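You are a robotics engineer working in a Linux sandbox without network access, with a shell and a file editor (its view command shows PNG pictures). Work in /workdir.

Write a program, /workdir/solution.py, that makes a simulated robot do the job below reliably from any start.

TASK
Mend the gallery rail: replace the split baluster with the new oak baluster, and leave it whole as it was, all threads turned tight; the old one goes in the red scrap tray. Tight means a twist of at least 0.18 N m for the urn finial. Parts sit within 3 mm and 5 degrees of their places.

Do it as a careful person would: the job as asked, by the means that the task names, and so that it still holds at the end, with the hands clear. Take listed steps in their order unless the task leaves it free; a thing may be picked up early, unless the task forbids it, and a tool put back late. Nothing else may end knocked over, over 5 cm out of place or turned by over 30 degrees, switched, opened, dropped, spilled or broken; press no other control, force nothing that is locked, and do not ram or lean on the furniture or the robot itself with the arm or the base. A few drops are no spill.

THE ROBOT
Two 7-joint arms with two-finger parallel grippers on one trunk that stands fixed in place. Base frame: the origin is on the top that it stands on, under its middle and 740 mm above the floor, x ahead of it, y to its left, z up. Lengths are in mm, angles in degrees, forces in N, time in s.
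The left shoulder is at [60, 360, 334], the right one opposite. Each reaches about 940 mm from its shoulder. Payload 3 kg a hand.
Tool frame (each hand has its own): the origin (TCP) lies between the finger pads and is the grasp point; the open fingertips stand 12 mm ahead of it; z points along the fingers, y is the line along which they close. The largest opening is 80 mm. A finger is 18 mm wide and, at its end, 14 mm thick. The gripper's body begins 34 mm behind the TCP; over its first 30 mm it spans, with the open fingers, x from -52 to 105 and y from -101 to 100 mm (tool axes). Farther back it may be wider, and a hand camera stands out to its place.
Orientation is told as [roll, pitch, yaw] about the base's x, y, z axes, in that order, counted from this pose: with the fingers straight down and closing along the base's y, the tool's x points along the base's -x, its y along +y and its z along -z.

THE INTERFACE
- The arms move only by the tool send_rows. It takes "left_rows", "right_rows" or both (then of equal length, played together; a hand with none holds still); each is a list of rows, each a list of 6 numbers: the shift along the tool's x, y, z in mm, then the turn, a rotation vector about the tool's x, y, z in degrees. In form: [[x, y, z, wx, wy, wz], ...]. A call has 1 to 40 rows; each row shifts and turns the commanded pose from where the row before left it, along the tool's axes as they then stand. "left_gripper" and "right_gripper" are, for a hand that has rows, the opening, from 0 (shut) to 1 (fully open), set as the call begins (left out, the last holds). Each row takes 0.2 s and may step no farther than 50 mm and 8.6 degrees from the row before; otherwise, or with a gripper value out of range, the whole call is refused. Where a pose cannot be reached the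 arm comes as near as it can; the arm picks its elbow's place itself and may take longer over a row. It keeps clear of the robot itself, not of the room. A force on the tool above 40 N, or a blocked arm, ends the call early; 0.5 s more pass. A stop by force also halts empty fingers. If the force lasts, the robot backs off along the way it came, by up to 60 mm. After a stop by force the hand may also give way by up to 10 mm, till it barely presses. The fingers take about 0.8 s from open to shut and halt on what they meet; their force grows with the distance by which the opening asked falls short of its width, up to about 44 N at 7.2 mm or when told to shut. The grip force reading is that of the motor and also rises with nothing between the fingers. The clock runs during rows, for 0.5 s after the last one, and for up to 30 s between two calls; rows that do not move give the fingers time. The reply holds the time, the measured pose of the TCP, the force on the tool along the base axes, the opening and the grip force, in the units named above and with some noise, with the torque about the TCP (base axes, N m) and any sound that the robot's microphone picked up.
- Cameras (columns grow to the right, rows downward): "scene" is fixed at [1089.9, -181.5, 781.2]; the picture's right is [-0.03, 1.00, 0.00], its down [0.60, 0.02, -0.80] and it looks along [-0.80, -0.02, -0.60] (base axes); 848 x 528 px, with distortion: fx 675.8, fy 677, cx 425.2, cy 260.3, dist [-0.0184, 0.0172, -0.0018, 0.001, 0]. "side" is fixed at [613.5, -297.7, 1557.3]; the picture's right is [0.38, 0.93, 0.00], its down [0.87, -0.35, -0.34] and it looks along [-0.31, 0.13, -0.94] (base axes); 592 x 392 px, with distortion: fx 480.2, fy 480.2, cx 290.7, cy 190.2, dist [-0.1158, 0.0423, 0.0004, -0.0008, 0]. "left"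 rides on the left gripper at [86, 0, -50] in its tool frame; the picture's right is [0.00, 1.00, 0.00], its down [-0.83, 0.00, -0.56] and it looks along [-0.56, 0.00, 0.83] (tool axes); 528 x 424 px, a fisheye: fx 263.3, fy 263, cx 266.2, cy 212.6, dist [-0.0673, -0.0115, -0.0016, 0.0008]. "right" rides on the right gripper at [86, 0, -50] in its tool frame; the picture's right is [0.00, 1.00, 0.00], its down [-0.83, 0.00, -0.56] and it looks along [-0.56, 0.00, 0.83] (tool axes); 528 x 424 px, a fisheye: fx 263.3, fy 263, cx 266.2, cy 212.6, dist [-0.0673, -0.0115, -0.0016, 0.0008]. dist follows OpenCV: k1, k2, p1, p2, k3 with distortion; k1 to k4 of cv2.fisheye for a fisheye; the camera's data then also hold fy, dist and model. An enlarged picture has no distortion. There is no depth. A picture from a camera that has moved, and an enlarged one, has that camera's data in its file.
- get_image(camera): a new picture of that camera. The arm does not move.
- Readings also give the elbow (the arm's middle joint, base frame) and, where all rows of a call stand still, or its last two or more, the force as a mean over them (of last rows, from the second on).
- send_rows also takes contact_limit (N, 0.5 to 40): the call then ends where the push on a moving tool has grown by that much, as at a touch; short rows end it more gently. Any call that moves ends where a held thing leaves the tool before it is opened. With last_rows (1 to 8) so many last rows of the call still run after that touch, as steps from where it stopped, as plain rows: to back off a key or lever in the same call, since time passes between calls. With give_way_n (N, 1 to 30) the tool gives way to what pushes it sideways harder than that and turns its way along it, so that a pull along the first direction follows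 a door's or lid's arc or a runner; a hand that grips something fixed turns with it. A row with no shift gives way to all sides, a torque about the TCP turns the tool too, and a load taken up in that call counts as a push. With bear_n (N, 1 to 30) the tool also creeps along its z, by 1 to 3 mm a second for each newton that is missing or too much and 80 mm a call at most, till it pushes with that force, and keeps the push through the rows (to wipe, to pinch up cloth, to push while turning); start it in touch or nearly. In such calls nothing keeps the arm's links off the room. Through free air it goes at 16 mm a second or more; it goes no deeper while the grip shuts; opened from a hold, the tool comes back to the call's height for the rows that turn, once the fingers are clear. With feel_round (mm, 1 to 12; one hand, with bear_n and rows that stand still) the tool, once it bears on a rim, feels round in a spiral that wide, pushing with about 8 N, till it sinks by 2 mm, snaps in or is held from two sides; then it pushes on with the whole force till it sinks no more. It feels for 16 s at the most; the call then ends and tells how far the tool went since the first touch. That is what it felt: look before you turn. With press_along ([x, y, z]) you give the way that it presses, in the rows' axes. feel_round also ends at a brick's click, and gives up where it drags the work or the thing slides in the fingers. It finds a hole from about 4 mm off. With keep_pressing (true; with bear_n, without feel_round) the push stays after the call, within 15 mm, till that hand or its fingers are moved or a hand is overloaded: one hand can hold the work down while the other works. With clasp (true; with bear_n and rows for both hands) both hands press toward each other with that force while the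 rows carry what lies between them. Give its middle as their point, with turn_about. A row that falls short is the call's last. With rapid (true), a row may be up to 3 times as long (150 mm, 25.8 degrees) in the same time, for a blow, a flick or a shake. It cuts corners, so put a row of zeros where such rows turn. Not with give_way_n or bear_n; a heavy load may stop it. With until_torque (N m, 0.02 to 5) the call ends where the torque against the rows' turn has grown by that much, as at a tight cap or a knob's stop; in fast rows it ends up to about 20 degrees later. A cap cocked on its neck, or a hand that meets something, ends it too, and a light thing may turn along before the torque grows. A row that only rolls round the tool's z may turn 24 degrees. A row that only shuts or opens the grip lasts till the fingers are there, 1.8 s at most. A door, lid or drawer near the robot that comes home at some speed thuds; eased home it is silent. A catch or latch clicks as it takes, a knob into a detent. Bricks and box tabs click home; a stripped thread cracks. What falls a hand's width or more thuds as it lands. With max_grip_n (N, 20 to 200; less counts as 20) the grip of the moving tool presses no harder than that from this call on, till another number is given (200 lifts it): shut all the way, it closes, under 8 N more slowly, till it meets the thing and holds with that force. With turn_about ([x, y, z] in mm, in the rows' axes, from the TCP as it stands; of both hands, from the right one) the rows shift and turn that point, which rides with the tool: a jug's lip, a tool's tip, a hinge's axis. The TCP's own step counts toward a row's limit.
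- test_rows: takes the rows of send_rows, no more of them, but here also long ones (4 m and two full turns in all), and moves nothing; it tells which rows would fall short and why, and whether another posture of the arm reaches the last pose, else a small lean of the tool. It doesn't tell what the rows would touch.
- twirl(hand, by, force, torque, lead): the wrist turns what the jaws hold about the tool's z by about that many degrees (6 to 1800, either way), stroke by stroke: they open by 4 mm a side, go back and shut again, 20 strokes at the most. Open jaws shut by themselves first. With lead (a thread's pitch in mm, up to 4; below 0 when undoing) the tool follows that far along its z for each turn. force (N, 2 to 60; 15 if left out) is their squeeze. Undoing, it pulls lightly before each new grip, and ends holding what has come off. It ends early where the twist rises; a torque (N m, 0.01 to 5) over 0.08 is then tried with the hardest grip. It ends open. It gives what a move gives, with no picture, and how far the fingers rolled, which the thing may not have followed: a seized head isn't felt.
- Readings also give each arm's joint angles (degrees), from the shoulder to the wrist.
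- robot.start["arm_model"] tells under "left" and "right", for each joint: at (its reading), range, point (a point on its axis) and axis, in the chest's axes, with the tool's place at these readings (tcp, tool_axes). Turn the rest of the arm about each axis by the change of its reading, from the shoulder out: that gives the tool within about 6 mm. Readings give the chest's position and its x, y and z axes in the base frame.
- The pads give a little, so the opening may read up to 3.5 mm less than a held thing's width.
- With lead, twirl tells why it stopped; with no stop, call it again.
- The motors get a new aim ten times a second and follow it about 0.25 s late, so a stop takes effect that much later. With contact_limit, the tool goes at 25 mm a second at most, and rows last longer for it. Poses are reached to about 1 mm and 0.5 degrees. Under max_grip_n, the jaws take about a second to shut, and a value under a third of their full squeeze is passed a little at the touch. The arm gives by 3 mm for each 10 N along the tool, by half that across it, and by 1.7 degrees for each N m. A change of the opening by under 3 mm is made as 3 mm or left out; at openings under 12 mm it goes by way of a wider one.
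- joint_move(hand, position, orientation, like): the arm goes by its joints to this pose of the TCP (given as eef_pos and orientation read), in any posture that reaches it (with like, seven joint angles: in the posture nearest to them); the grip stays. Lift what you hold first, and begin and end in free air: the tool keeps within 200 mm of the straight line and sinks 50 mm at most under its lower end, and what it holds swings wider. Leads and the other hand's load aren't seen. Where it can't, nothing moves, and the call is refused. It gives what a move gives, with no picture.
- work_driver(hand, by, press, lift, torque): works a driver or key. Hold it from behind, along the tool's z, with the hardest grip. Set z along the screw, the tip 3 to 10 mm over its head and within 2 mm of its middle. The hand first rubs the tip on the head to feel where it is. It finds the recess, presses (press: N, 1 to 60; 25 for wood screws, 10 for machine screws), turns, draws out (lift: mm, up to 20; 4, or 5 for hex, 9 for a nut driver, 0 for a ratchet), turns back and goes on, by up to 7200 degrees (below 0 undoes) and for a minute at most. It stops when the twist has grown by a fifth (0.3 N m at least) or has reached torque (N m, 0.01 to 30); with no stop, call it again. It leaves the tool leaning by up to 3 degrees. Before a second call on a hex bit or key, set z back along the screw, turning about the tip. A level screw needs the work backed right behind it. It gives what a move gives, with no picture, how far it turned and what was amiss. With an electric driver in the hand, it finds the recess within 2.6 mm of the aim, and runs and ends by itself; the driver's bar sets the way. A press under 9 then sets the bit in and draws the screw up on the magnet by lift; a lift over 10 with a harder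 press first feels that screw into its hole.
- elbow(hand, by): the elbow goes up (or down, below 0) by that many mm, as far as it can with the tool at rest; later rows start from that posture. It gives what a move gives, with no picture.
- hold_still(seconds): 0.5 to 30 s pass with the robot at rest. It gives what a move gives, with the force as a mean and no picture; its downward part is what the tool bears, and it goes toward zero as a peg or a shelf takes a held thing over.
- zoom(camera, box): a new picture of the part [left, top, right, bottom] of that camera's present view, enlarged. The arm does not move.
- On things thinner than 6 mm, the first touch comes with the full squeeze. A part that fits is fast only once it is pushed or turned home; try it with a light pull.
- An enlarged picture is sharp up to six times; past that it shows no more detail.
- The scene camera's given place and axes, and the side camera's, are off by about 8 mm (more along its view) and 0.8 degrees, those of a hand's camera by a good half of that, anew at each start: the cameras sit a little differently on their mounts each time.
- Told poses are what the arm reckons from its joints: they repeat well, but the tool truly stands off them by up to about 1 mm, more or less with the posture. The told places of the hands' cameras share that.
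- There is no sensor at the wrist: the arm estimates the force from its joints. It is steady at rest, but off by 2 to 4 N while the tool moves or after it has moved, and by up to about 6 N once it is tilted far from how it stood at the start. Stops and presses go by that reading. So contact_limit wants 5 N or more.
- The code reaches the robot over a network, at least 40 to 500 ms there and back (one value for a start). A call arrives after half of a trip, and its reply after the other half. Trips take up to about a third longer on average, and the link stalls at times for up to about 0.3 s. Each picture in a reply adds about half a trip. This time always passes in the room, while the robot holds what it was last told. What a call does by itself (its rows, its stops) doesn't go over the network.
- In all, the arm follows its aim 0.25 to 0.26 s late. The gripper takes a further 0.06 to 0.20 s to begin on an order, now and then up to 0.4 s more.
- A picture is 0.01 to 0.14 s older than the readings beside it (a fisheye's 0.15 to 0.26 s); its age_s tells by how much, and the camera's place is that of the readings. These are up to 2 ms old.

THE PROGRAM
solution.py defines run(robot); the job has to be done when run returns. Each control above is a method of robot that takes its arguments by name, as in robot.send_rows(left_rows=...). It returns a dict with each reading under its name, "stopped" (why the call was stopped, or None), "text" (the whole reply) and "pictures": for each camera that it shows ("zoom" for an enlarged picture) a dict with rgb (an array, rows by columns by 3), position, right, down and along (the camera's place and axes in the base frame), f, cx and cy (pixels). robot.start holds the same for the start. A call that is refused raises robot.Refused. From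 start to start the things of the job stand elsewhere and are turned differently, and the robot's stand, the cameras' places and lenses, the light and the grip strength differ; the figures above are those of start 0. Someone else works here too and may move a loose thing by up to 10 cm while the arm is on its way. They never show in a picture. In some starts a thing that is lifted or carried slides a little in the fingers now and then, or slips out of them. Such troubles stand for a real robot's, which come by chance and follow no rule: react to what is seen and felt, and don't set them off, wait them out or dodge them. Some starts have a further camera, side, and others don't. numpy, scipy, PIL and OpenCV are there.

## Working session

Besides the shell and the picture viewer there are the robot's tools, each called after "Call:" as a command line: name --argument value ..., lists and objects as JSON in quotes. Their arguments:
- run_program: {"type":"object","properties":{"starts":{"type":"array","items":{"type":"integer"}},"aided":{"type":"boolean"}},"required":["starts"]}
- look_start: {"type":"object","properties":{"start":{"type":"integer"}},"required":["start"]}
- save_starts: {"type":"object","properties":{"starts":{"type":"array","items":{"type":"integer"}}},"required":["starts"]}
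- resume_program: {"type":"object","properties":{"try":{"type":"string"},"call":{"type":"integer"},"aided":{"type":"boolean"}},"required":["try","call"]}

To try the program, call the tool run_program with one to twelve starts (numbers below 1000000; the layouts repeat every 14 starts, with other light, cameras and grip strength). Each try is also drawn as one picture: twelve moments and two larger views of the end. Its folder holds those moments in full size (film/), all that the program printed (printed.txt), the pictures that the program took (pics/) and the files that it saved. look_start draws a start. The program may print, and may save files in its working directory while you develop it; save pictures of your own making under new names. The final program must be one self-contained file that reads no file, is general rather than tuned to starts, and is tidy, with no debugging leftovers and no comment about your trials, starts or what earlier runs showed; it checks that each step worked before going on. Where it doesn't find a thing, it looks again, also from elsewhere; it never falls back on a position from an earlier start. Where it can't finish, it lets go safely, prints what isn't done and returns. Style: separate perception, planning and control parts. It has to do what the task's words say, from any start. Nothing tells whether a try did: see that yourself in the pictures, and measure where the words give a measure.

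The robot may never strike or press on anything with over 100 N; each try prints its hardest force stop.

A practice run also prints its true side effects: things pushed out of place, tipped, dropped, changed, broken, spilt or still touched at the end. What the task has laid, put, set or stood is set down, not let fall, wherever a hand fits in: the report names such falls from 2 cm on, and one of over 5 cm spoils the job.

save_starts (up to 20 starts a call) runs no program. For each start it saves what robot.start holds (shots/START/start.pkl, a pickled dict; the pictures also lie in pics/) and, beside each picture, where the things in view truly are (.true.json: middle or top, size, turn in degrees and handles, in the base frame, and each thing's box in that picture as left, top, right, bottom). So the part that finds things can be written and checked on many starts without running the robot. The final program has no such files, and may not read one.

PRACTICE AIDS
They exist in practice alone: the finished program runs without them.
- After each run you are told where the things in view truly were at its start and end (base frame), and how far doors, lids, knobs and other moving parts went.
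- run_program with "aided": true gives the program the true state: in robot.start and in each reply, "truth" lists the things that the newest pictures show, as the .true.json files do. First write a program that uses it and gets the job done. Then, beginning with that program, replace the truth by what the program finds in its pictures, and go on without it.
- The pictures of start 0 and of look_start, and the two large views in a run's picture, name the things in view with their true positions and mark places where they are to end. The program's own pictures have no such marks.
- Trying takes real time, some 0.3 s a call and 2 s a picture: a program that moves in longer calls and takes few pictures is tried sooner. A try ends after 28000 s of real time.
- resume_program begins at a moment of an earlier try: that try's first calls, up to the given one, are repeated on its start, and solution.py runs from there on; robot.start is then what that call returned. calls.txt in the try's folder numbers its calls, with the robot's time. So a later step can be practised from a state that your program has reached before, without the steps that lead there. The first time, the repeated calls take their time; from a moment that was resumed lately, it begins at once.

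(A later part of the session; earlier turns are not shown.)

View /workdir/runs/036_start49/film.png

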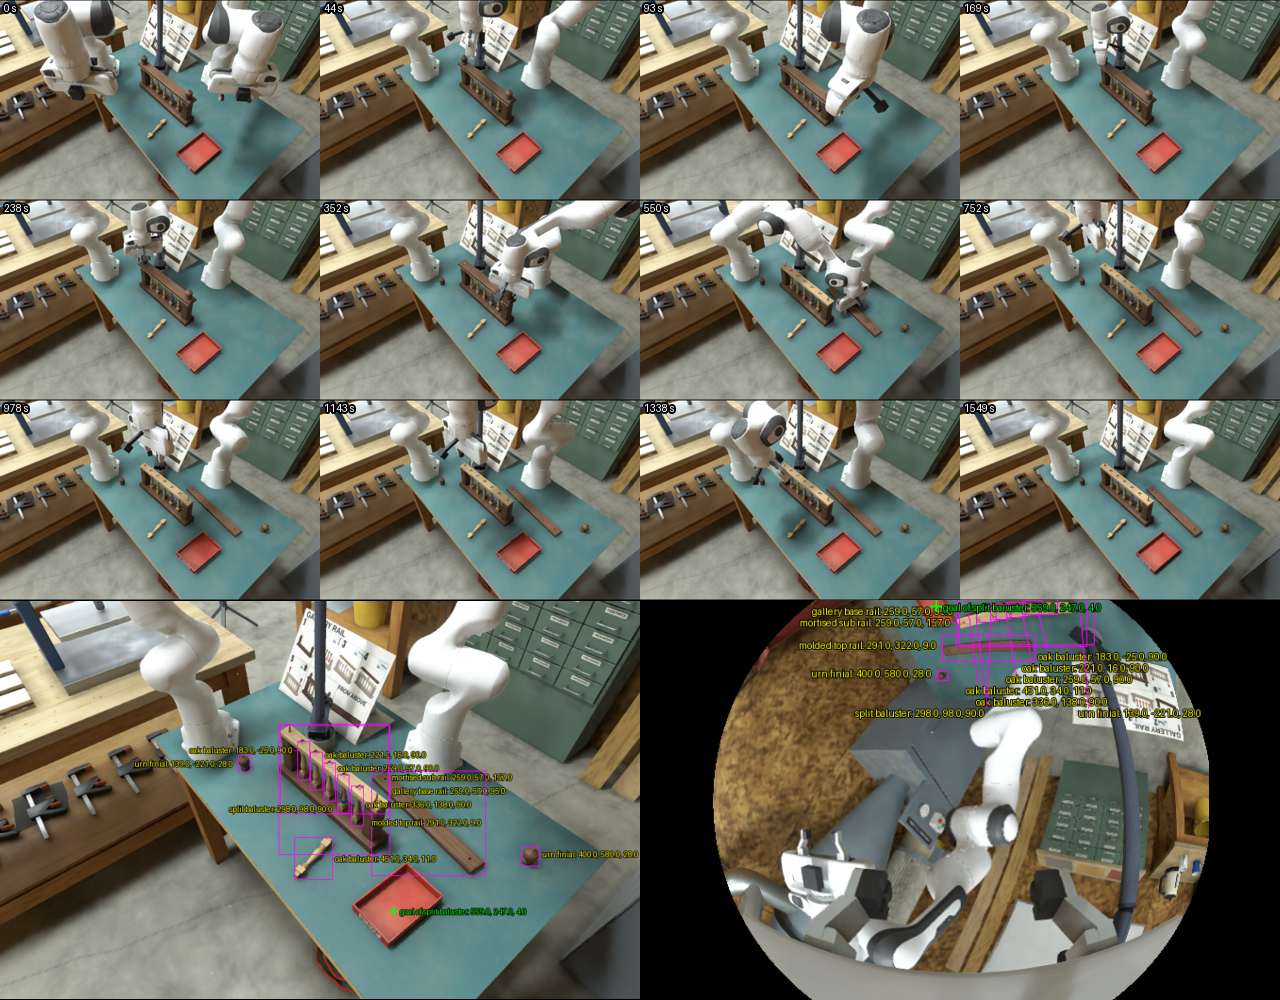

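```bash
cd /workdir; cat src/25_scene.py src/35_plan.py
```

```text
# =============================================================================
# Perception: what is known of the scene
# =============================================================================

CLUTTER_HEIGHT, LOW_CLUTTER_HEIGHT = 280.0, 170.0


def boxes_over(mask, height, strip=10):
    """Boxes on the table that cover a mask, strip by strip."""
    spans = []
    for column in range(0, mask.shape[1] - strip, strip):
        for rows, in ndimage.find_objects(ndimage.label(mask[:, column:column + strip].any(1))[0]):
            columns = column + np.flatnonzero(mask[rows, column:column + strip].any(0))
            low, high = GRID[rows.start, columns[0]], GRID[rows.stop - 1, columns[-1]]
            spans.append((low[0], high[0], low[1], high[1], 0, height))
    return Boxes.spanning(*spans)


class Scene:
    """The parts of the job, the table, and whatever else stands on it."""

    def __init__(self, feet):
        self.table = Table(feet)
        self.clutter = Boxes.spanning((-500, 950, -800, 800, 0, CLUTTER_HEIGHT))
        self.frame = Part("gallery base", FRAME_KIND)
        self.balusters = [Part("baluster", BALUSTER_KIND, flat_pose(x, 0, BALUSTER_SEAT)) for x in MORTISES]
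        self.sub_rail = Part("sub rail", SUB_RAIL_KIND, flat_pose(0, 0, POST_TOP))
        self.top_rail = Part("top rail", TOP_RAIL_KIND, flat_pose(0, 0, TOP_RAIL_SEAT))
        self.finials = [Part("finial", FINIAL_KIND, flat_pose(x, 0, FINIAL_SEAT)) for x in STUDS]
        self.new = Part("new baluster", BALUSTER_KIND)
        self.tray = Part("scrap tray", TRAY_KIND)
        self.split = None
        self.parts = [self.frame, *self.balusters, self.sub_rail, self.top_rail, *self.finials, self.new, self.tray]
        for part in self.parts:
            if part.seat is not None:
                part.put(part.seat, self.frame)

    def seated(self):
        return [part for part in self.parts if part.base is self.frame]

    def loose(self):
        return [part for part in self.parts if part.base is None and part.offset is not None]

    def standing(self, skip=()):
        """The parts with a known place, apart from those in a hand."""
        seated = self.seated() if self.frame.offset is not None else []
        return [part for part in self.loose() + seated if part not in skip]

    def lying_on(self, part):
        """What has to come off before this part can be taken."""
        if part.base is not self.frame:
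            return []
        return [other for other in self.seated() if other.seat[2, 3] > part.seat[2, 3]]

    def stacked(self, part):
        """The places for the sub rail on the top rail, while that lies flat on the table."""
        below = self.top_rail
        if part is not self.sub_rail or below.base or below.lost or not np.allclose(below.pose[2], [0, 0, 1, 0], atol=1):
            return []
        return [Place(flat_pose(0, 0, FINIAL_SEAT - TOP_RAIL_SEAT, yaw), below) for yaw in (0, 180)]

    def in_tray(self, baluster):
        """Whether both its ends lie inside the tray and under its rim."""
        ends = apply(inverse(self.tray.pose) @ baluster.pose, [Z * 0, Z * 142])
        return baluster.base is None and (np.abs(ends) < [90, 60, 28]).all()

    def assembly(self, skip=()):
        """The frame with all that sits in it, as one shape."""
        return sum((part.kind.shape.at(part.offset) for part in self.seated() if part not in skip), FRAME)

    def screens(self, skip=()):
        """The parts as obstacles to the view. The tray is open, so it hides nothing."""
        return sum((part.kind.shape.blank().at(part.pose) for part in self.standing(skip) if part is not self.tray),
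                   Shape())

    def boxes(self, skip=()):
        return sum((part.kind.boxes.at(part.pose) for part in self.standing(skip)), Boxes())

    def obstacles(self, skip=()):
        return self.boxes(skip) + self.clutter

    def footprint(self, parts):
        """Distance of each grid cell from these parts, seen from above."""
        mask = np.zeros(GRID.shape[:2], np.uint8)
        for part in parts:
            boxes = part.kind.boxes.at(part.pose)
            corners = boxes.centre[:, None] + (boxes.half[:, None] * CORNERS) @ boxes.axes.transpose(0, 2, 1)
            cells = np.rint((corners.reshape(-1, 3) - GRID[0, 0])[:, 1::-1] / CELL).astype(np.int32)
            cv2.fillConvexPoly(mask, cv2.convexHull(cells), 1)
        return ndimage.distance_transform_edt(mask == 0) * CELL if mask.any() else np.full(mask.shape, 1000.0)

    def mark_clutter(self):
        """Takes every patch of the table that is neither bare nor explained for an obstacle.

        The assembly card leans away from the gallery, so it is low on that side.
        """
        table, near_parts = self.table, self.footprint(self.standing())
        near_robot = (table.from_feet < 150) | (np.linalg.norm(GRID, axis=-1) < 100)
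        unknown = ~table.bare & (table.inside > 10) & (near_parts > 70) & ~near_robot
        unknown, low = ndimage.binary_opening(unknown, iterations=3), self.footprint([self.frame]) < 130
        table.bare |= (near_parts < 30) & (table.inside > 0) & ~near_robot
        self.clutter = boxes_over(unknown & low, LOW_CLUTTER_HEIGHT) + boxes_over(unknown & ~low, CLUTTER_HEIGHT)

    def nearest_work(self, foot):
        """The end of the gallery that lies nearest to an arm's foot."""
        if self.frame.offset is None:
            return X * 250
        ends = apply(self.frame.pose, [X * x for x in STUDS])
        return ends[np.argmin(np.linalg.norm(ends - foot, axis=1))]

    def within_room(self, points):
        """Not negative where a hand is over the table or high in front of the robot."""
        x, y, z = points.T
        high = np.minimum.reduce([z - 350, x, 720 - x, 520 - np.abs(y)])
        return np.maximum(self.table.depth(points) + 100, high)


# =============================================================================
# Planning: views, grasps and places to park
# =============================================================================

APPROACH = 45.0         # the last straight stretch to a grasp
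CARRY_HEIGHT = 80.0     # above all that lies loose
FINIAL_GRIP, FINIAL_TIP = 30.0, 26.0   # its height under and over the grasp
FINGER_ROOM = 42.0
HAND_ROOM = {"top rail": 120, "sub rail": 120, "baluster": 160, "tray": 160}   # from the middle, for a tall neighbour
LEAST_STROKE, LONGEST_STROKE = 24, 150


def viewing_pose(target, bearing, distance, lean=0.0):
    """A tool pose whose camera looks down at the target along a bearing, leaning further from the vertical by lean."""
    T = tool_down((0, 0, 0), bearing) @ turn(Y, -lean)
    sight = rotation(Y * -25) @ Z
    return shifted(T, target - apply(T, CAMERA_ON_TOOL[:3, 3] + sight * distance))


def backed(T, distance):
    return T @ pose(-Z * distance)


def raised(T, height):
    return shifted(T, Z * height)


def all_round(T, step):
    return [turn(Z, angle) @ T for angle in range(0, 360, step)]


def leaning_grasp(height, lean, short=0.0, camera_to_foot=True):
    """On an upright part's axis at that height, the fingers leaning from it and stopping short of it."""
    return backed(pose(Z * height, rotation(Y * -lean)) @ turn(X, 180) @ turn(Z, 180 * camera_to_foot), short)


# grasps: tool poses in the part's axes, for taking it off the frame and putting it on;
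# spare_grasps: further ones, for moving it about on the table; symmetry: the turn about its z that leaves it the same;
# width: what the fingers hold; play: how much wider they open; look: where the tool stands to see it, from the grasp;
# pins: its points that have to meet the frame; entry: how high over its seat they meet it
Handling = namedtuple("Handling", "grasps spare_grasps symmetry width play look pins entry")
RAIL_GRASPS = all_round(tool_down(Z * 15.5, 0) @ turn(Y, 12), 180)
RAIL_LOOK, RAIL_PINS = pose((70, 0, -150)), [X * x for x in STUDS]
SPARE_RAIL_GRASPS = [T for lean in (-20, 25, 40) for T in all_round(tool_down(Z * 16, 0) @ turn(Y, lean), 180)]
END_TO_END = [leaning_grasp(28, 90, 4) @ turn(Z, side) @ turn(Y, lean) for side in (-90, 90) for lean in (0, 25, 45)]
HANDLING = {
    "finial": Handling(all_round(tool_down(Z * FINIAL_GRIP, 0), 30),
                       [T for lean, side in ((36, True), (62, False)) for T in all_round(leaning_grasp(30, lean, 7, side), 45)]
                       + [leaning_grasp(30, lean, 7, side) for lean, side in (
                           (65, True), (90, True), (90, False), (115, False), (135, False))] + END_TO_END,
                       30, 34, 22, pose(-Z * 70), [Z * 0], STUD_TOP - FINIAL_SEAT),
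    "top rail": Handling(RAIL_GRASPS, SPARE_RAIL_GRASPS,
                         180, 51, 23, RAIL_LOOK, RAIL_PINS, STUD_TOP - TOP_RAIL_SEAT),
    "sub rail": Handling(RAIL_GRASPS + all_round(tool_down(Z * 14, 0), 180),
                         SPARE_RAIL_GRASPS + all_round(tool_down(Z * 16.5, 0), 180),
                         180, 40, 24, RAIL_LOOK, RAIL_PINS, STUD_TOP - POST_TOP),
    "baluster": Handling([T for lean in (55, 48) for T in all_round(leaning_grasp(123, lean, 8), 90)],
                         [T for height in (123, 20, 54) for lean, side in ((55, True), (90, True), (90, False), (125, False))
                          for T in all_round(leaning_grasp(height, lean, 7, side), 90)],
                         90, 22, 9, pose(-Z * 90), [Z * 0], BASE_TOP - BALUSTER_SEAT),
}


def handling(part):
    return HANDLING[part.kind.name]


def awkward_grasps(part):
    """A close-set family of grasps, for a part that has fallen where there is little room."""
    if is_rail(part):
        return [T for x, height, lean in product((0, -40, 40), (15, 18), range(-45, 46, 15))
                for T in all_round(tool_down((x, 0, height), 0) @ turn(Y, lean), 180)]
    leans = list(product(range(30, 151, 15), (True, False)))
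    if part.kind is BALUSTER_KIND:
        return [T for (height, step), (lean, side), short in product(((20, 90), (123, 90), (54, 30), (68, 30)), leans, (6, 10))
                for T in all_round(leaning_grasp(height, lean, short, side), step)]
    return ([T for (lean, side), short in product(leans, (4, 9)) for T in all_round(leaning_grasp(30, lean, short, side), 15)]
            + [leaning_grasp(28, 90, 4) @ turn(Z, side) @ turn(Y, lean) for side in (-90, 90) for lean in range(-60, 61, 15)])


def dragging_poses(part):
    """Tool poses for dragging a lying part: a pinch round a finial, else the shut tips on its top."""
    for lean, camera_to_foot in product((0, 20, 35, 50), (True, False)):
        for T in all_round(leaning_grasp(0, lean, 0, camera_to_foot), 15 if part.kind is FINIAL_KIND else 30):
            if part.kind is FINIAL_KIND:
                yield backed(shifted(T, part.middle), 8)
                continue
            tips = Z * (part.middle[2] + 12 * np.cos(np.radians(lean)) + 9 * np.sin(np.radians(lean)))
            for along in (0, -140, 140) if is_rail(part) else (-19, -51, 51):
                yield shifted(T, part.middle + tips + along * part.pose[:3, 0 if is_rail(part) else 2])


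def width_held(part, grasp):
    end_to_end = abs(grasp[2, 1]) > 0.7
    return 2 * part.kind.boxes.half[0, 2] if end_to_end else handling(part).width


def opening_for(part, grasp):
    return width_held(part, grasp) + handling(part).play


def is_rail(part):
    return part.kind is TOP_RAIL_KIND or part.kind is SUB_RAIL_KIND


def turns_of(part, T, least_step=0):
    """The poses that look the same as T."""
    return [T @ spin for spin in all_round(pose(), max(handling(part).symmetry, least_step))]


def way_in(part, T):
    """From where the part is looked at to its grasp T."""
    return [T @ handling(part).look, backed(T, APPROACH), T]


def way_out(part, T, on_frame):
    """From the grasp T into free air."""
    if not on_frame:
        return [raised(T, CARRY_HEIGHT)]
    if part.kind is BALUSTER_KIND:
        return [raised(T, 26), shifted(T, Z * 62 - unit(T[:3, 2] * [1, 1, 0]) * 70)]
    return [raised(T, handling(part).entry + 30)]


def parking_gap(part, other):
    """Room to leave between two parts on the table, so that the fingers get at either."""
    return 60 if any(thing.kind is BALUSTER_KIND for thing in (part, other)) else FINGER_ROOM


Goal = namedtuple("Goal", "places merit")   # the places of a goal differ only in how the part is turned
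Access = namedtuple("Access", "place postures score rolls")
Transfer = namedtuple("Transfer", "arm grasp pick drop")
Drag = namedtuple("Drag", "arm grasp opening pick way")


class Dispatcher:
    """Chooses the arm, the grasp and the goal for moving a part."""

    def __init__(self, planner):
        self.planner, self.scene = planner, planner.scene

    def seat(self, part):
        """A rail goes back the way round that it was, if it can."""
        return [Goal([Place(T, self.scene.frame)], -5.0 * (is_rail(part) and T[0, 0] < 0))
                for T in turns_of(part, part.seat)]

    def scrap_places(self):
        return [Goal([Place(T, self.scene.tray) for T in turns_of(self.scene.split, spot @ resting.pose)], merit)
                for y, yaw, merit in ((0, 0, 0), (15, 0, -0.5), (-15, 0, -0.5), (0, 18, -1), (0, -18, -1))
                for spot in [flat_pose(0, y, TRAY_FLOOR, yaw)] for resting in BALUSTER_KIND.restings]

    def free_room(self, part):
        """For each grid cell, how far it lies inside the room where a part may be left."""
        scene = self.scene
        room = np.minimum(room_inside(scene.table.bare) - 12, scene.table.inside - 22)
        for other in scene.standing([part]):
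            if other.base is not scene.frame:
                room = np.minimum(room, scene.footprint([other]) - parking_gap(part, other))
                if part.kind is FINIAL_KIND:
                    room = np.minimum(room, np.linalg.norm(GRID - other.middle, axis=-1) - HAND_ROOM.get(other.kind.name, 0))
        return room

    def parking(self, part):
        """Places where a part can wait. The best for the sub rail is on the top rail."""
        scene, room = self.scene, self.free_room(part)
        goals = []
        for rank, (size, restings) in enumerate(resting_sizes(part.kind).items()):
            goals += [Goal([Place(T) for resting in restings for T in turns_of(part, spot @ resting, 60)], merit - 10 * rank)
                      for spot, merit in self.spots(room, *size[:2], part.middle)]
        return goals + [Goal(scene.stacked(part), 8)] * bool(scene.stacked(part))

    def spots(self, room, length, width, origin, count=30):
        """Different flat poses at which a rectangle has room, each with its merit, the best first."""
        centres = GRID[::2, ::2][room[::2, ::2] > width / 2]
        yaws = np.arange(0, 180, 5 if length > width else 180)
        points = np.array(list(product(np.linspace(-length, length, 13) / 2, (-width / 2, 0, width / 2), [0])))
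        spare = np.transpose([on_grid(room, centres[:, None] + apply(turn(Z, yaw), points)).min(1) for yaw in yaws])
        merit = (np.minimum(spare, 50) / 50 + np.minimum(self.scene.table.depth(centres), 200)[:, None] / 200
                 + (np.minimum(centres[:, 0], 200) / 200 - np.linalg.norm((centres - origin)[:, :2], axis=1) / 400)[:, None])
        merit[spare < 0] = -np.inf
        found = []
        while len(found) < count and np.isfinite(merit).any():
            i, j = np.unravel_index(np.argmax(merit), merit.shape)
            found.append((flat_pose(*centres[i], yaws[j]), merit[i, j]))
            alike = np.abs((yaws - yaws[j] + 90) % 180 - 90) < 20
            merit[np.ix_(np.linalg.norm(centres - centres[i], axis=1) < 55, alike)] = -np.inf
        return found

    def parking_with_room_left(self, part):
        """The same, but for a finial first the places that keep room for the rails."""
        scene, roomy = self.scene, []
        if part.kind is FINIAL_KIND and scene.top_rail.base is scene.frame:
            with suppress(Trouble):
                stand_in = Part(scene.top_rail.name, TOP_RAIL_KIND)
                stand_in.put(self.transfer(scene.top_rail, self.parking(scene.top_rail)).drop.place.pose)
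                scene.parts.append(stand_in)
                roomy = self.parking(part)
                scene.parts.pop()
        return [Goal(places, merit + 5) for places, merit in roomy] + self.parking(part)

    def stopovers(self, part, goals):
        """Parking places for a part that cannot go to its goal at once, first those from where it can."""
        onward = [(arm, grasp) for arm in self.planner.arms.values() for grasp in handling(part).grasps
                  if self.drops(arm, part, grasp, goals, None, 1)]
        found = []
        for places, merit in self.parking(part):
            usable = len(found) < 8 and [place for place in places
                                         if any(self.access(arm, part, place, grasp) for arm, grasp in onward)]
            found += [Goal(usable, merit + 20)] if usable else []
        return found + [Goal(places, merit + self.planner.random.uniform(0, 3)) for places, merit in self.parking(part)]

    def access(self, arm, part, place, grasp, near=None, spare=0.0):
        """How the arm gets to a part at a place and away with it, or None.

        A parking place has to leave some room to spare, and a thread room to roll.
        """
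        T, on_frame = place.pose @ grasp, place.base is self.scene.frame
        skip, opening = [part] + self.scene.lying_on(part), opening_for(part, grasp)
        parking, lying = place.base is None and place is not part, place.base is None and place is part
        reaches = self.planner.reaches(arm, way_in(part, T) + way_out(part, T, on_frame), opening, skip, 2.5, near,
                                       part.kind.boxes.at(inverse(grasp)), 2, spare + 10 * parking, 20 * lying)
        found = [Access(place, postures, score, (0, 0)) for postures, score in reaches]
        if found and on_frame and part.kind is FINIAL_KIND:
            found = found[::len(found) // 12 + 1]
            ranges = self.planner.roll_ranges(arm, [access.postures[2] for access in found], opening, skip)
            found = [access._replace(score=access.score + 1.5 * np.log(min(np.ptp(rolls), LONGEST_STROKE) / 60), rolls=rolls)
                     for access, rolls in zip(found, ranges) if np.ptp(rolls) >= LEAST_STROKE and rolls[1] >= LEAST_STROKE / 2]
        return max(found, key=lambda access: access.score, default=None)

    def picks(self, part, grasps, spare=0.0):
        """Arms and grasps that get at a part where it is, the best first."""
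        found = [(arm, grasp, self.access(arm, part, part, grasp, spare=spare))
                 for arm, grasp in product(self.planner.arms.values(), grasps)]
        return sorted((pick for pick in found if pick[2]), key=lambda pick: -pick[2].score)

    def drops(self, arm, part, grasp, goals, near, enough=5):
        """Ways to bring a part that is held by this grasp to one of the goals, the best first.

        A rail is awkward to swing round, so that counts against a place.
        """
        found = []
        for places, merit in sorted(goals, key=lambda goal: -goal.merit):
            ways = []
            for access in filter(None, (self.access(arm, part, place, grasp, near) for place in places)):
                swing = is_rail(part) * angle_between(access.place.pose[:3, 0], part.pose[:3, 0])
                ways.append(access._replace(score=access.score + merit - swing / 60))
            found += sorted(ways, key=lambda access: -access.score)[:1]
            if len(found) == enough:
                break
        return sorted(found, key=lambda access: -access.score)

    def transfer(self, part, goals):
        """The best way to take a part up and to bring it to one of the goals."""
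        if self.scene.frame in [part.base] + [goal.places[0].base for goal in goals]:
            choices = [(handling(part).grasps, 0)]
        else:
            plain = handling(part).grasps + handling(part).spare_grasps
            choices = [(plain, 0), (plain + awkward_grasps(part), -8)]
        for grasps, spare in choices:
            options = []
            for arm, grasp, pick in self.picks(part, grasps, spare):
                if sum(option.arm is arm for option in options) < (4 if part.kind is FINIAL_KIND else 40):
                    options += [Transfer(arm, grasp, pick, drop)
                                for drop in self.drops(arm, part, grasp, goals, pick.postures[-1])]
            options.sort(key=lambda option: -option.pick.score - option.drop.score)
            for attempts, option in product((400, 2000), options[:8]):
                with suppress(NoWay):
                    self.planner.route(option.arm, option.pick.postures[-1], option.drop.postures[-1],
                                       width_held(part, option.grasp), part.kind.boxes.at(inverse(option.grasp)),
                                       [part] + self.scene.lying_on(part), True, attempts)
                    return option
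        raise Trouble(f"no way to move the {part.name}")

    def ways_into_the_open(self, part):
        """Free shifts of a part along the table that give it more room, each with its merit, the best first."""
        boxes, room, found = part.kind.boxes, self.free_room(part), []
        corners = apply(part.pose, boxes.centre[-1] + boxes.half[-1] * CORNERS)
        for bearing, length in product(range(0, 360, 15), (40, 80, 140, 200)):
            way = rotation(Z * bearing) @ X * length
            gaps = boxes.gap(np.array([shifted(part.pose, step) for step in np.linspace(0, way, 20)]), self.scene.obstacles([part]))
            before, after = on_grid(room, corners).mean(), on_grid(room, corners + way).mean()
            if gaps.min() > min(gaps[0], 3) - 2 and after > before + 8 and self.scene.table.depth(corners + way).min() > 40:
                found.append((way, min(after, 30) / 20 - length / 200))
        return sorted(found, key=lambda option: -option[1])

    def drag(self, part):
        """A good way to drag a part out from where it cannot be picked up."""
        opening, found = 66 if part.kind is FINIAL_KIND else 0, []

        def reach(arm, path):
            return self.planner.reaches(arm, path, opening, [part], 2.0, spare=-8)[:1]

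        holds = [(score, arm, T) for arm, T in product(self.planner.arms.values(), dragging_poses(part))
                 for _, score in reach(arm, way_in(part, T))]
        for way, merit in self.ways_into_the_open(part):
            for _, arm, T in sorted(holds, key=lambda hold: -hold[0])[:12]:
                T = T if opening else shifted(T, -4 * unit(way))
                found += [Drag(arm, inverse(part.pose) @ T, opening, Access(part, postures, score + merit, None), way)
                          for postures, score in reach(arm, way_in(part, T) + [shifted(T, way), backed(shifted(T, way), APPROACH)])]
            if len(found) > 20:
                break
        if not found:
            raise Trouble(f"no way to get at the {part.name}")
        return max(found, key=lambda drag: drag.pick.score + self.planner.random.uniform())
```

```bash
cd /workdir/runs/036_start45; grep -n "Step\|Setback\|PLAN\|SCEN\|shove\|TRUTH.*oakbalus\[[^]]*,1[0-9]\]" log.txt | tail -62 | cut -c1-170
```

```text
325:### 346s cpu=57 Step: take off the finial
326:   PLAN top rail left scores -0.4 -0.6 to [ 370. -350.    9.] yaw 90 cpu 8
327:   PLAN finial right scores 1.1 5.3 to [380. -40.  28.] yaw 0 cpu 31
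481:### 554s cpu=106 Step: take off the top rail
482:   PLAN top rail left scores -0.7 -0.6 to [ 370. -350.    9.] yaw 90 cpu 9
537:### 606s cpu=118 Step: take off the sub rail
538:   PLAN sub rail left scores -0.4 6.3 to [ 370. -350.   25.] yaw 90 cpu 22
599:### 673s cpu=142 Step: scrap the split baluster
600:   PLAN split baluster left scores -1.1 -1.2 to [219.96 269.76  14.97] yaw -0 cpu 4
658:### 716s cpu=150 Step: scenario
660:   PLAN new baluster left scores -1.3 -1.2 to [  23.59 -172.62   11.  ] yaw -89 cpu 46
661:### 896s cpu=237 SCENARIO new baluster -60 1
710:     TRUTH oakbalus[24,-173,11]/1/90
714:### 1071s cpu=305   shove 60
732:### 1090s cpu=308 Step: find the new baluster
740:     TRUTH oakbalus[25,-173,11]/1/90
768:### 1122s cpu=315 Step: fit the new baluster
770:   PLAN new baluster left scores -0.9 1.8 to [  30. -160.   11.] yaw -90 cpu 79
816:     TRUTH oakbalus[30,-161,11]/0/90
819:### 1403s cpu=425 Setback: the new baluster needed a stopover
821:### 1403s cpu=425 Step: fit the new baluster
823:   PLAN new baluster left scores -0.6 1.3 to [  30. -160.   11.] yaw -90 cpu 60
863:     TRUTH oakbalus[30,-159,11]/0/90
866:### 1592s cpu=516 Setback: the new baluster needed a stopover
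868:### 1592s cpu=516 Step: fit the new baluster
870:   PLAN new baluster left scores -0.6 1.3 to [  30. -160.   11.] yaw -90 cpu 74
910:     TRUTH oakbalus[30,-160,11]/0/90
913:### 1817s cpu=619 Setback: the new baluster needed a stopover
915:### 1817s cpu=619 Step: fit the new baluster
917:   PLAN new baluster left scores -0.6 3.5 to [  30. -160.   11.] yaw -90 cpu 56
961:### 1921s cpu=701 Setback: the new baluster needed a stopover
963:### 1921s cpu=701 Step: fit the new baluster
965:   PLAN new baluster left scores -0.6 1.3 to [  30. -160.   11.] yaw -90 cpu 53
1005:### 2022s cpu=774 Setback: the new baluster needed a stopover
1007:### 2022s cpu=774 Step: fit the new baluster
1009:   PLAN new baluster left scores -0.6 2.5 to [  30. -160.   11.] yaw -90 cpu 60
1045:### 2125s cpu=858 Setback: something is in the way of the left hand
1049:### 2127s cpu=858 Step: find the new baluster
1060:     TRUTH oakbalus[30,-162,11]/0/90
1094:### 2150s cpu=865 Step: fit the new baluster
1096:   PLAN new baluster left scores -0.8 2.2 to [  30. -160.   11.] yaw -90 cpu 65
1144:     TRUTH oakbalus[31,-162,11]/0/90
1147:### 2264s cpu=956 Setback: the new baluster needed a stopover
1149:### 2264s cpu=956 Step: fit the new baluster
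1151:   PLAN new baluster left scores -0.7 2.0 to [  30. -160.   11.] yaw -90 cpu 65
1193:### 2378s cpu=1048 Setback: the new baluster needed a stopover
1195:### 2378s cpu=1048 Step: fit the new baluster
1197:   PLAN new baluster left scores -0.6 2.0 to [  30. -160.   11.] yaw -90 cpu 61
1238:     TRUTH oakbalus[31,-160,11]/0/90
1241:### 2480s cpu=1131 Setback: the new baluster needed a stopover
1243:### 2480s cpu=1131 Step: fit the new baluster
1245:   PLAN new baluster left scores -0.6 1.8 to [  30. -160.   11.] yaw -90 cpu 64
1287:### 2595s cpu=1219 Setback: the new baluster needed a stopover
1289:### 2595s cpu=1219 Step: fit the new baluster
1291:   PLAN new baluster left scores -0.6 1.9 to [  30. -160.   11.] yaw -90 cpu 55
1331:### 2698s cpu=1301 Setback: the new baluster needed a stopover
1333:### 2698s cpu=1301 Step: fit the new baluster
1335:   PLAN new baluster left scores -0.8 4.0 to [  30. -160.   11.] yaw -90 cpu 65
1376:### 2807s cpu=1390 Setback: the new baluster needed a stopover
1378:### 2807s cpu=1390 Step: fit the new baluster
1380:   PLAN new baluster left scores -0.6 3.5 to [  30. -160.   11.] yaw -90 cpu 58
1421:### 2912s cpu=1473 Setback: the new baluster needed a stopover
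```

```bash
cd /workdir; cat src/30_arm.py | sed -n '95,330p'; cat dev/st.py; ls runs/036_start45/*.pkl | xargs -n1 basename | tr '\n' ' '
```

```text
        tcp, z = tool[:, :3, 3], tool[:, :3, 2]
        cover = [(S - Z * 305 - X * 75, 85), (S - Z * 305, 88), (S - Z * 230, 65), (S - Z * 170, 58),
                 (S - Z * 115 - a2 * 15, 58), (S - Z * 60 - a2 * 40, 58), (S - a2 * 72, 58), (S, 60),
                 (S + a2 * 72, 58), (S + upper * 60 + a2 * 40, 58), (S + upper * 115 + a2 * 15, 58),
                 (S + upper * 170, 58), (S + upper * 225, 58), ((S + upper * 225 + E) / 2 - a4 * 25, 58),
                 (E - a4 * 52, 57), (E, 57), (E + a4 * 52, 57), ((E + W - fore * 300) / 2 + a4 * 20, 58),
                 (W - fore * 285, 58), (W - fore * 230, 58), (W - fore * 175 + a6 * 45, 45),
                 (W - fore * 130 + a6 * 75, 36), (W - fore * 85 + a6 * 85, 36), (W - fore * 40 + a6 * 80, 42),
                 (W + a6 * 75, 50), (W + a6 * 15, 52), ((W + tcp - z * 207) / 2, 52)]
        cover += [(tcp - z * back, 48) for back in (270, 240, 205, 170, 135)]
        return np.stack([c for c, _ in cover], 1), np.array([r for _, r in cover], float), tool

    def hull(self, q):
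        """Spheres round the whole arm and its hand in one posture."""
        centres, radii, tool = self.spheres(q)
        hand = [(0, y, -72) for y in (-75, -25, 25, 75)] + [(80, 0, -60), (0, -35, -10), (0, 35, -10)]
        return np.r_[centres[0], apply(tool[0], hand)], np.r_[radii, [56] * 4, [38] * 3]

    def rest_posture(self, towards):
        """Hand high, the shoulder square to a point and the upper arm leaning away from it."""
        bearing = np.clip(heading(towards - self.foot), -125, 125)
        return np.array([bearing * self.axes[0, 2], -28, 0, 62, 0, 110, -45.0])


Reach = namedtuple("Reach", "postures score")
LINK_MARGIN = 14.0
TRAVEL_MARGIN = 25.0
JOINT_MARGIN = 2.5
CARRY_STEP = 30.0


class Planner:
    """Finds postures and ways that keep clear of the robot and of what stands on the table."""

    def __init__(self, arms, scene):
        self.arms, self.scene = arms, scene
        self.random = np.random.default_rng(0)

    def other(self, arm):
        return next(a for a in self.arms.values() if a is not arm)

    def rest_posture(self, arm):
        return arm.rest_posture(self.scene.nearest_work(arm.foot))

    def hand_gap(self, poses, boxes, skip=()):
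        """Free room between boxes that ride on the tool and the things on the table."""
        return boxes.gap(np.asarray(poses), self.scene.obstacles(skip))

    def gaps(self, arm, q, boxes, skip=(), other_rests=False):
        """Free room round the links, and round the hand, in each posture. It counts less near a refused one."""
        centres, radii, tool = arm.spheres(q)
        other = self.other(arm)
        fixed, fixed_radii = (np.concatenate(pair) for pair in zip(
            MAST, other.hull(self.rest_posture(other) if other_rests else other.q)))
        moving, r = centres[:, FIXED_SPHERES:], radii[FIXED_SPHERES:]
        trunk, trunk_radii = centres[:, :TRUNK_SPHERES], radii[:TRUNK_SPHERES]
        wrist, wrist_radii = centres[:, WRIST_SPHERES:], radii[WRIST_SPHERES:]
        square = (moving ** 2).sum(-1)[..., None] + (fixed ** 2).sum(-1) - 2 * moving @ fixed.T
        link = np.minimum.reduce([
            (np.sqrt(np.maximum(square, 0)) - r[:, None] - fixed_radii).min((1, 2)),
            (np.linalg.norm(wrist[:, :, None] - trunk[:, None], axis=-1)
             - wrist_radii[:, None] - trunk_radii).min((1, 2)),
            (wrist[..., 2] - wrist_radii).min(1)])
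        if len(arm.refused):
            alike = np.abs((tool[:, None] - arm.tool_at(arm.refused)) * [80, 80, 80, 1]).max((2, 3)) < 25
            link -= 7 * (alike.sum(1) + (np.abs(np.atleast_2d(q)[:, None] - arm.refused)[..., :6].max(2) < 10).sum(1))
        solids = self.scene.obstacles(skip)
        if len(solids.half):
            link = np.minimum(link, (solids.distance(wrist[:, 2:]) - wrist_radii[2:, None]).min((1, 2)))
        near = np.concatenate([centres[:, :WRIST_SPHERES], np.broadcast_to(fixed, (len(tool),) + fixed.shape)], 1)
        near = (near - tool[:, None, :3, 3]) @ tool[:, :3, :3]
        room = boxes.distance(near) - np.r_[radii[:WRIST_SPHERES], fixed_radii][:, None]
        return np.minimum(link, room.min((1, 2))), boxes.gap(tool, solids)

    def reaches(self, arm, path, opening, skip=(), margin=4.0, near=None, load=Boxes(), loaded_from=0,
                spare=0.0, lenience=0.0):
        """Runs of postures along a path that the tool follows on straight lines, the best first.

        The load is in the hand from that pose of the path on. The links keep that much spare room;
        the load may come nearer to the robot than they do, by the lenience.
        """
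        boxes = hand_boxes(opening)
        if boxes.lowest(np.array(path)).min() < 0.5 or not arm.may_reach(path):
            return []
        legs = [[path[0]]] + [interpolate(a, b, 45, 15) for a, b in zip(path, path[1:])]
        steps, marks = np.concatenate(legs), np.cumsum([len(leg) for leg in legs]) - 1
        hand_room = self.hand_gap(steps, boxes, skip).min()
        if hand_room < margin or self.scene.within_room(steps[:, :3, 3]).min() < 0:
            return []
        near = arm.q if near is None else near
        track = self.tracks(arm, steps, near)
        if not len(track):
            return []
        room = self.least_room(arm, track, boxes, skip)
        if len(load.half):
            room = np.minimum(room, self.least_room(arm, track[:, marks[loaded_from]:], load, skip) + lenience)
        elbow = arm.chain(track[:, -1])[0][:, 3, 2]
        score = (np.interp(room, [0, LINK_MARGIN, 26, 45], [-9, -2, -0.4, 0]) + np.minimum(arm.slack(track).min(1), 15) / 15
                 + min(hand_room, 20) / 20 + np.minimum(elbow, 600) / 200 - np.abs(track[:, 0] - near).mean(1) / 150 - 5)
        return [Reach(track[i, marks], score[i]) for i in np.argsort(-score)
                if room[i] >= max(margin, LINK_MARGIN + spare) and elbow[i] > 400 + 2 * spare]

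    def tracks(self, arm, steps, near):
        """Runs of postures that follow the steps by least motion, each from another start."""
        seeds = self.random.uniform([-60, -70, -90, 60, -120, 0, -200], [60, 70, 90, 170, 120, 150, 110], (60, 7))
        seeds[:, 0] += heading(steps[0][:3, 3] - arm.foot) * arm.axes[0, 2]
        q, reached = arm.solve(steps[0], np.r_[[near], np.clip(seeds, arm.low, arm.high)], 25)
        track = q[reached][:, None]
        for T in steps[1:]:
            if len(track):
                q, reached = arm.solve(T, track[:, -1], 8)
                reached &= np.abs(q - track[:, -1]).max(1) < 30
                track = np.concatenate([track, q[:, None]], 1)[reached]
        return track[(arm.slack(track) > JOINT_MARGIN).all(1)]

    def least_room(self, arm, tracks, boxes, skip):
        return self.gaps(arm, tracks.reshape(-1, 7), boxes, skip, True)[0].reshape(len(tracks), -1).min(1)

    def roll_ranges(self, arm, postures, opening, skip):
        """How far the tool can roll, backwards and forwards, from each of several postures at one pose."""
        T, boxes, ends = arm.tool_at(postures[0])[0], hand_boxes(opening), np.zeros((len(postures), 2))
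        for side, step in enumerate((-6, 6)):
            q, index, roll = np.array(postures), np.arange(len(postures)), 0
            while len(q) and abs(roll) < 150:
                roll += step
                q, reached = arm.solve(T @ turn(Z, roll), q, 6)
                link, hand = self.gaps(arm, q, boxes, skip, True)
                going = reached & (arm.slack(q) > 2 * JOINT_MARGIN) & (link > LINK_MARGIN) & (hand > 4)
                q, index = q[going], index[going]
                ends[index, side] = roll
        return ends

    def route(self, arm, start, goal, opening, load=Boxes(), skip=(), other_rests=False, attempts=2500):
        """Postures between which the arm can move straight by its joints, the last being the goal.

        Only close to an end may the hand have as little room as it has there.
        A load stays low, over the table and about as upright as at the ends.
        """
        boxes, places = hand_boxes(opening) + load, arm.tool_at([start, goal])[:, :3, 3]

        def measures(q):
            link, hand = self.gaps(arm, q, boxes, skip, other_rests)
            points, _, tool = arm.chain(q)
            under_way = np.linalg.norm(tool[:, None, :3, 3] - places, axis=2).min(1) > 60
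            rows = [link, hand, np.where(under_way, hand, np.inf), boxes.lowest(tool), points[:, 3, 2],
                    self.scene.within_room(tool[:, :3, 3])]
            if len(load.half):
                rows += [self.scene.table.depth(tool[:, :3, 3]), -tool[:, 2, 2] * 100, -tool[:, 2, 3]]
            return np.transpose(rows)

        ends = measures(np.array([start, goal])).min(0)
        wanted = np.array([TRAVEL_MARGIN, TRAVEL_MARGIN, 20, 70, 450, 0, 40, 85, -380][:len(ends)])
        least = np.minimum(wanted, ends - np.array([1, 1, 0, 5, 30, 20, 10, 12, 40][:len(ends)]))

        def free(a, b, ease=0):
            count = int(np.abs(b - a).max() / 2) + 2
            return (measures(np.linspace(a, b, count)) >= least - ease).all()

        if free(start, goal):
            return [goal]
        known = ([start, *trail[::sense], goal] for trail in reversed(arm.trails) for sense in (1, -1))
        way = (next((way for way in known if all(free(a, b, 5) for a, b in zip(way, way[1:]))), None)
               or self.search(arm, start, goal, free, len(load.half) > 0, attempts))
        for _ in range(40):
            i, j = np.sort(self.random.choice(len(way) - 1, 2, replace=len(way) < 3))
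            a, b = (way[k] + self.random.uniform() * (way[k + 1] - way[k]) for k in (i, j))
            if i < j and free(a, b):
                way = way[:i + 1] + [a, b] + way[j + 1:]
        short = [way[0]]
        while len(way) > 1:
            way = way[next((j for j in range(len(way) - 1, 1, -1) if free(way[0], way[j])), 1):]
            short.append(way[0])
        arm.trails.append(short)
        return short[1:]

    def steadied(self, arm, way, opening, load):
        """The same way in short steps, with the fingers kept straight down as far as there is room for that."""
        boxes, steps = hand_boxes(opening) + load, []
        for a, b in zip([arm.q, *way], way):
            length = np.linalg.norm(np.diff(arm.tool_at(np.linspace(a, b, 12))[:, :3, 3], axis=0), axis=1).sum()
            steps += list(np.linspace(a, b, int(max(length / CARRY_STEP, np.abs(b - a).max() / 20)) + 2)[1:])
        righted = 0.0
        for index, q in enumerate(steps[:-1]):
            T, least = arm.tool_at(q)[0], min(*self.gaps(arm, q, boxes), TRAVEL_MARGIN) - 4
            tilt = angle_between(T[:3, 2], -Z)
            for righted in np.linspace(min(tilt, righted + 8), 0, 5):
                level = pose(T[:3, 3], rotation(unit(np.cross(T[:3, 2], -Z)) * righted) @ T[:3, :3])
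                (better,), (reached,) = arm.solve(level, q, 10)
                if (reached and np.abs(better - q).max() < 30 and arm.slack(better) > JOINT_MARGIN
                        and min(self.gaps(arm, better, boxes)) > least):
                    steps[index] = better
                    break
        return steps

    def carrying(self, arm, q, like):
        """A posture near q that holds a load low, and tilted as in the posture like."""
        T, model = arm.tool_at([q, like])
        axes = rotation(Z * (heading(T[:3, 1]) - heading(model[:3, 1]))) @ model[:3, :3]
        return arm.solve(pose((*T[:2, 3], self.random.uniform(150, 350)), axes), q, 10)[0][0]

    def search(self, arm, start, goal, free, loaded, attempts):
        """Grows a tree of free moves from each end until the two meet."""
        trees = [([start], [None]), ([goal], [None])]

        def grow(tree, target):
            nodes, parents = tree
            index = int(np.argmin(np.linalg.norm(np.array(nodes) - target, axis=1)))
            for _ in range(8):
                gap = np.linalg.norm(target - nodes[index])
                step = nodes[index] + (target - nodes[index]) * min(1, 20 / max(gap, 1e-9))
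                if not free(nodes[index], step):
                    break
                nodes.append(step)
                parents.append(index)
                index = len(nodes) - 1
                if gap <= 20:
                    return index, True
            return index, False

        def branch(tree, index):
            return [] if index is None else branch(tree, tree[1][index]) + [tree[0][index]]

        for attempt in range(attempts):
            this, that = trees[attempt % 2], trees[1 - attempt % 2]
            middle = start + (goal - start) * self.random.uniform()
            target = np.clip(middle + self.random.normal(0, 15 + attempt / 25, 7), arm.low + 2, arm.high - 2)
            if loaded:
                target = self.carrying(arm, target, (start, goal)[attempt % 2])
            tip, _ = grow(this, target)
            joint, met = grow(that, this[0][tip])
            if met:
                way = branch(this, tip) + branch(that, joint)[-2::-1]
                return way[::-1] if attempt % 2 else way
        raise NoWay("no free way for the arm")
from lib import *
import os
class U(pickle.Unpickler):
    def persistent_load(s,k): return globals()[k]
def state(run,start,pat='*explored*'):
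    job=U(open(sorted(glob.glob(f'/workdir/runs/{run:03d}_start{start}/state_{pat}'))[-1],'rb')).load(); job.setbacks=[]
    return job
def draw(scene,extra=(),arms=()):
    t=scene.table; im=np.zeros(t.bare.shape+(3,),'u1'); im[t.inside>0]=(90,90,90); im[t.bare]=(60,140,140)
    im=cv2.resize(im,None,fx=2,fy=2,interpolation=cv2.INTER_NEAREST)
    def box(b,col):
        for c,a,h in zip(b.centre,b.axes,b.half):
            k=c+(h*CORNERS)@a.T; cv2.polylines(im,[cv2.convexHull(((k-GRID[0,0])[:,1::-1]/CELL*2).astype(np.int32))],True,col,1)
    box(scene.clutter,(255,0,255)); box(scene.boxes(),(255,255,0))
    for b in extra: box(b,(255,128,0))
    for y in (-360,0,360): cv2.circle(im,(int((y+800)/CELL*2),int((500+(60 if y else 0))/CELL*2)),int((88 if y else 55)/CELL*2),(255,255,255),1)
    return im

def dump(job,path):
    class P(pickle.Pickler):
        def persistent_id(s,o):
            if isinstance(o,type) and globals().get(o.__name__) is o and o.__name__ not in('Rotation',): return o.__name__
            if isinstance(o,Kind): return next(k for k,v in globals().items() if v is o and k.endswith('_KIND'))
    P(open(path,'wb')).dump(job)
def undump(path): return U(open(path,'rb')).load()
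def why(P,arm,part,place,grasp):
    sc=P.scene; T,on=place.pose@grasp,place.base is sc.frame; skip=[part]+sc.lying_on(part); path=way_in(part,T)+way_out(part,T,on)
    boxes=hand_boxes(opening_for(part,grasp))
    if boxes.lowest(np.array(path)).min()<.5: return 'low'
    if not arm.may_reach(path): return 'far'
    legs=[[path[0]]]+[interpolate(a,b,45,15) for a,b in zip(path,path[1:])]; steps=np.concatenate(legs); marks=np.cumsum([len(l) for l in legs])-1
    h=P.hand_gap(steps,boxes,skip)
    if h.min()<2.5: return f'hand {h.min():.0f}@{h.argmin()}/{len(h)}'
    tr=P.tracks(arm,steps,arm.q)
    if not len(tr): return 'notrack '+str([len(P.tracks(arm,[p],arm.q)) for p in path])
    g=P.gaps(arm,tr.reshape(-1,7),boxes,skip,True)[0].reshape(len(tr),-1); b=g.min(1).argmax()
    ld=P.least_room(arm,tr[:,marks[2]:],part.kind.boxes.at(inverse(grasp)),skip)
    return f'n={len(tr)} room {g[b,marks].round()} load {ld.max():.0f} elbow {arm.chain(tr[:,-1])[0][b,3,2]:.0f} q={tr[b,marks[2]].round()}'

def upgrade(job):
    sc=job.scene; views=job.scout.views
    for h in job.body.hands.values(): h.mount.cast=0.0
    sc.table=Table([a.foot for a in job.body.planner.arms.values()])
    views[0].mount.cast=colour_cast(views[4:]); sc.table.map(views); sc.mark_clutter()
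def pairs(P,arm,q,opening,n=4):
    c,r,tool=arm.spheres(q); c=c[0]; tool=tool[0]; o=P.other(arm); oc,orr=o.hull(o.q); out=[]
    for nm,(fc,fr) in (('mast',MAST),('other',(oc,orr))):
        d=np.linalg.norm(c[:,None]-fc,axis=-1)-r[:,None]-fr; d[:FIXED_SPHERES]=999; i,j=np.unravel_index(d.argmin(),d.shape); out.append((d.min(),f'link{i}-{nm}{j}'))
        d=hand_boxes(opening).distance(apply(inverse(tool),fc))-fr[:,None]; j,i=np.unravel_index(d.argmin(),d.shape); out.append((d.min(),f'hand{i}-{nm}{j}'))
    d=hand_boxes(opening).distance(apply(inverse(tool),c[:WRIST_SPHERES]))-r[:WRIST_SPHERES,None]; j,i=np.unravel_index(d.argmin(),d.shape); out.append((d.min(),f'hand{i}-own{j}'))
    d=np.linalg.norm(c[WRIST_SPHERES:,None]-c[:TRUNK_SPHERES],axis=-1)-r[WRIST_SPHERES:,None]-r[:TRUNK_SPHERES]; i,j=np.unravel_index(d.argmin(),d.shape); out.append((d.min(),f'link{i+WRIST_SPHERES}-own{j}'))
    return [f'{b}:{a:.0f}' for a,b in sorted(out)[:n]]
def run_views(run,start,job,lo,hi):
    """(call, is_zoom, View) for the picture calls lo..hi of a run"""
    import re
    d=f'/workdir/runs/{run:03d}_start{start}'
    calls=[l.split() for l in open(d+'/log.txt') if re.match(r'#\d+ \S+ (get_image|zoom) [lr]',l)]
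    files=sorted((f for f in glob.glob(d+'/pics/*.png') if not os.path.basename(f).startswith('000')),key=lambda f:int(os.path.basename(f).split('_')[0]))
    assert len(calls)==len(files),(len(calls),len(files))
    out=[]
    for c,f in zip(calls,files):
        n=int(c[0][1:])
        if lo<=n<=hi:
            hand=job.body.hands[{'l':'left','r':'right'}[c[3]]]; v=View(load_pic(f),hand.mount,hand.cover()); v.file=f; out.append((n,c[2]=='zoom',v))
    return out
def why_drag(d,part):
    P=d.planner; opening=66 if part.kind is FINIAL_KIND else 0; H=[T for T in dragging_poses(part) if hand_boxes(opening).lowest(np.array(way_in(part,T))).min()>.5]
    g=[P.hand_gap(way_in(part,T),hand_boxes(opening),[part]).min() for T in H]
    return f'ways {len(d.ways_into_the_open(part))} hand {max(g):.0f} n={sum(x>2 for x in g)} holds {sum(bool(P.reaches(a,way_in(part,T),opening,[part],2.0,spare=-8)) for a in P.arms.values() for T,x in zip(H,g) if x>2)}'
state_0068_explored.pkl state_0253_take-off-the-finial.pkl state_0375_take-off-the-top-rail.pkl state_0414_take-off-the-sub-rail.pkl state_0454_scrap-the-split-baluster.pkl state_0493_fit-the-new-baluster.pkl state_0542_find-the-new-baluster.pkl state_0564_fit-the-new-baluster.pkl state_0597_fit-the-new-baluster.pkl state_0624_fit-the-new-baluster.pkl state_0653_fit-the-new-baluster.pkl state_0683_fit-the-new-baluster.pkl state_0710_fit-the-new-baluster.pkl state_0734_find-the-new-baluster.pkl state_0765_fit-the-new-baluster.pkl state_0801_fit-the-new-baluster.pkl state_0828_fit-the-new-baluster.pkl state_0858_fit-the-new-baluster.pkl state_0886_fit-the-new-baluster.pkl state_0913_fit-the-new-baluster.pkl state_0941_fit-the-new-baluster.pkl 
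```

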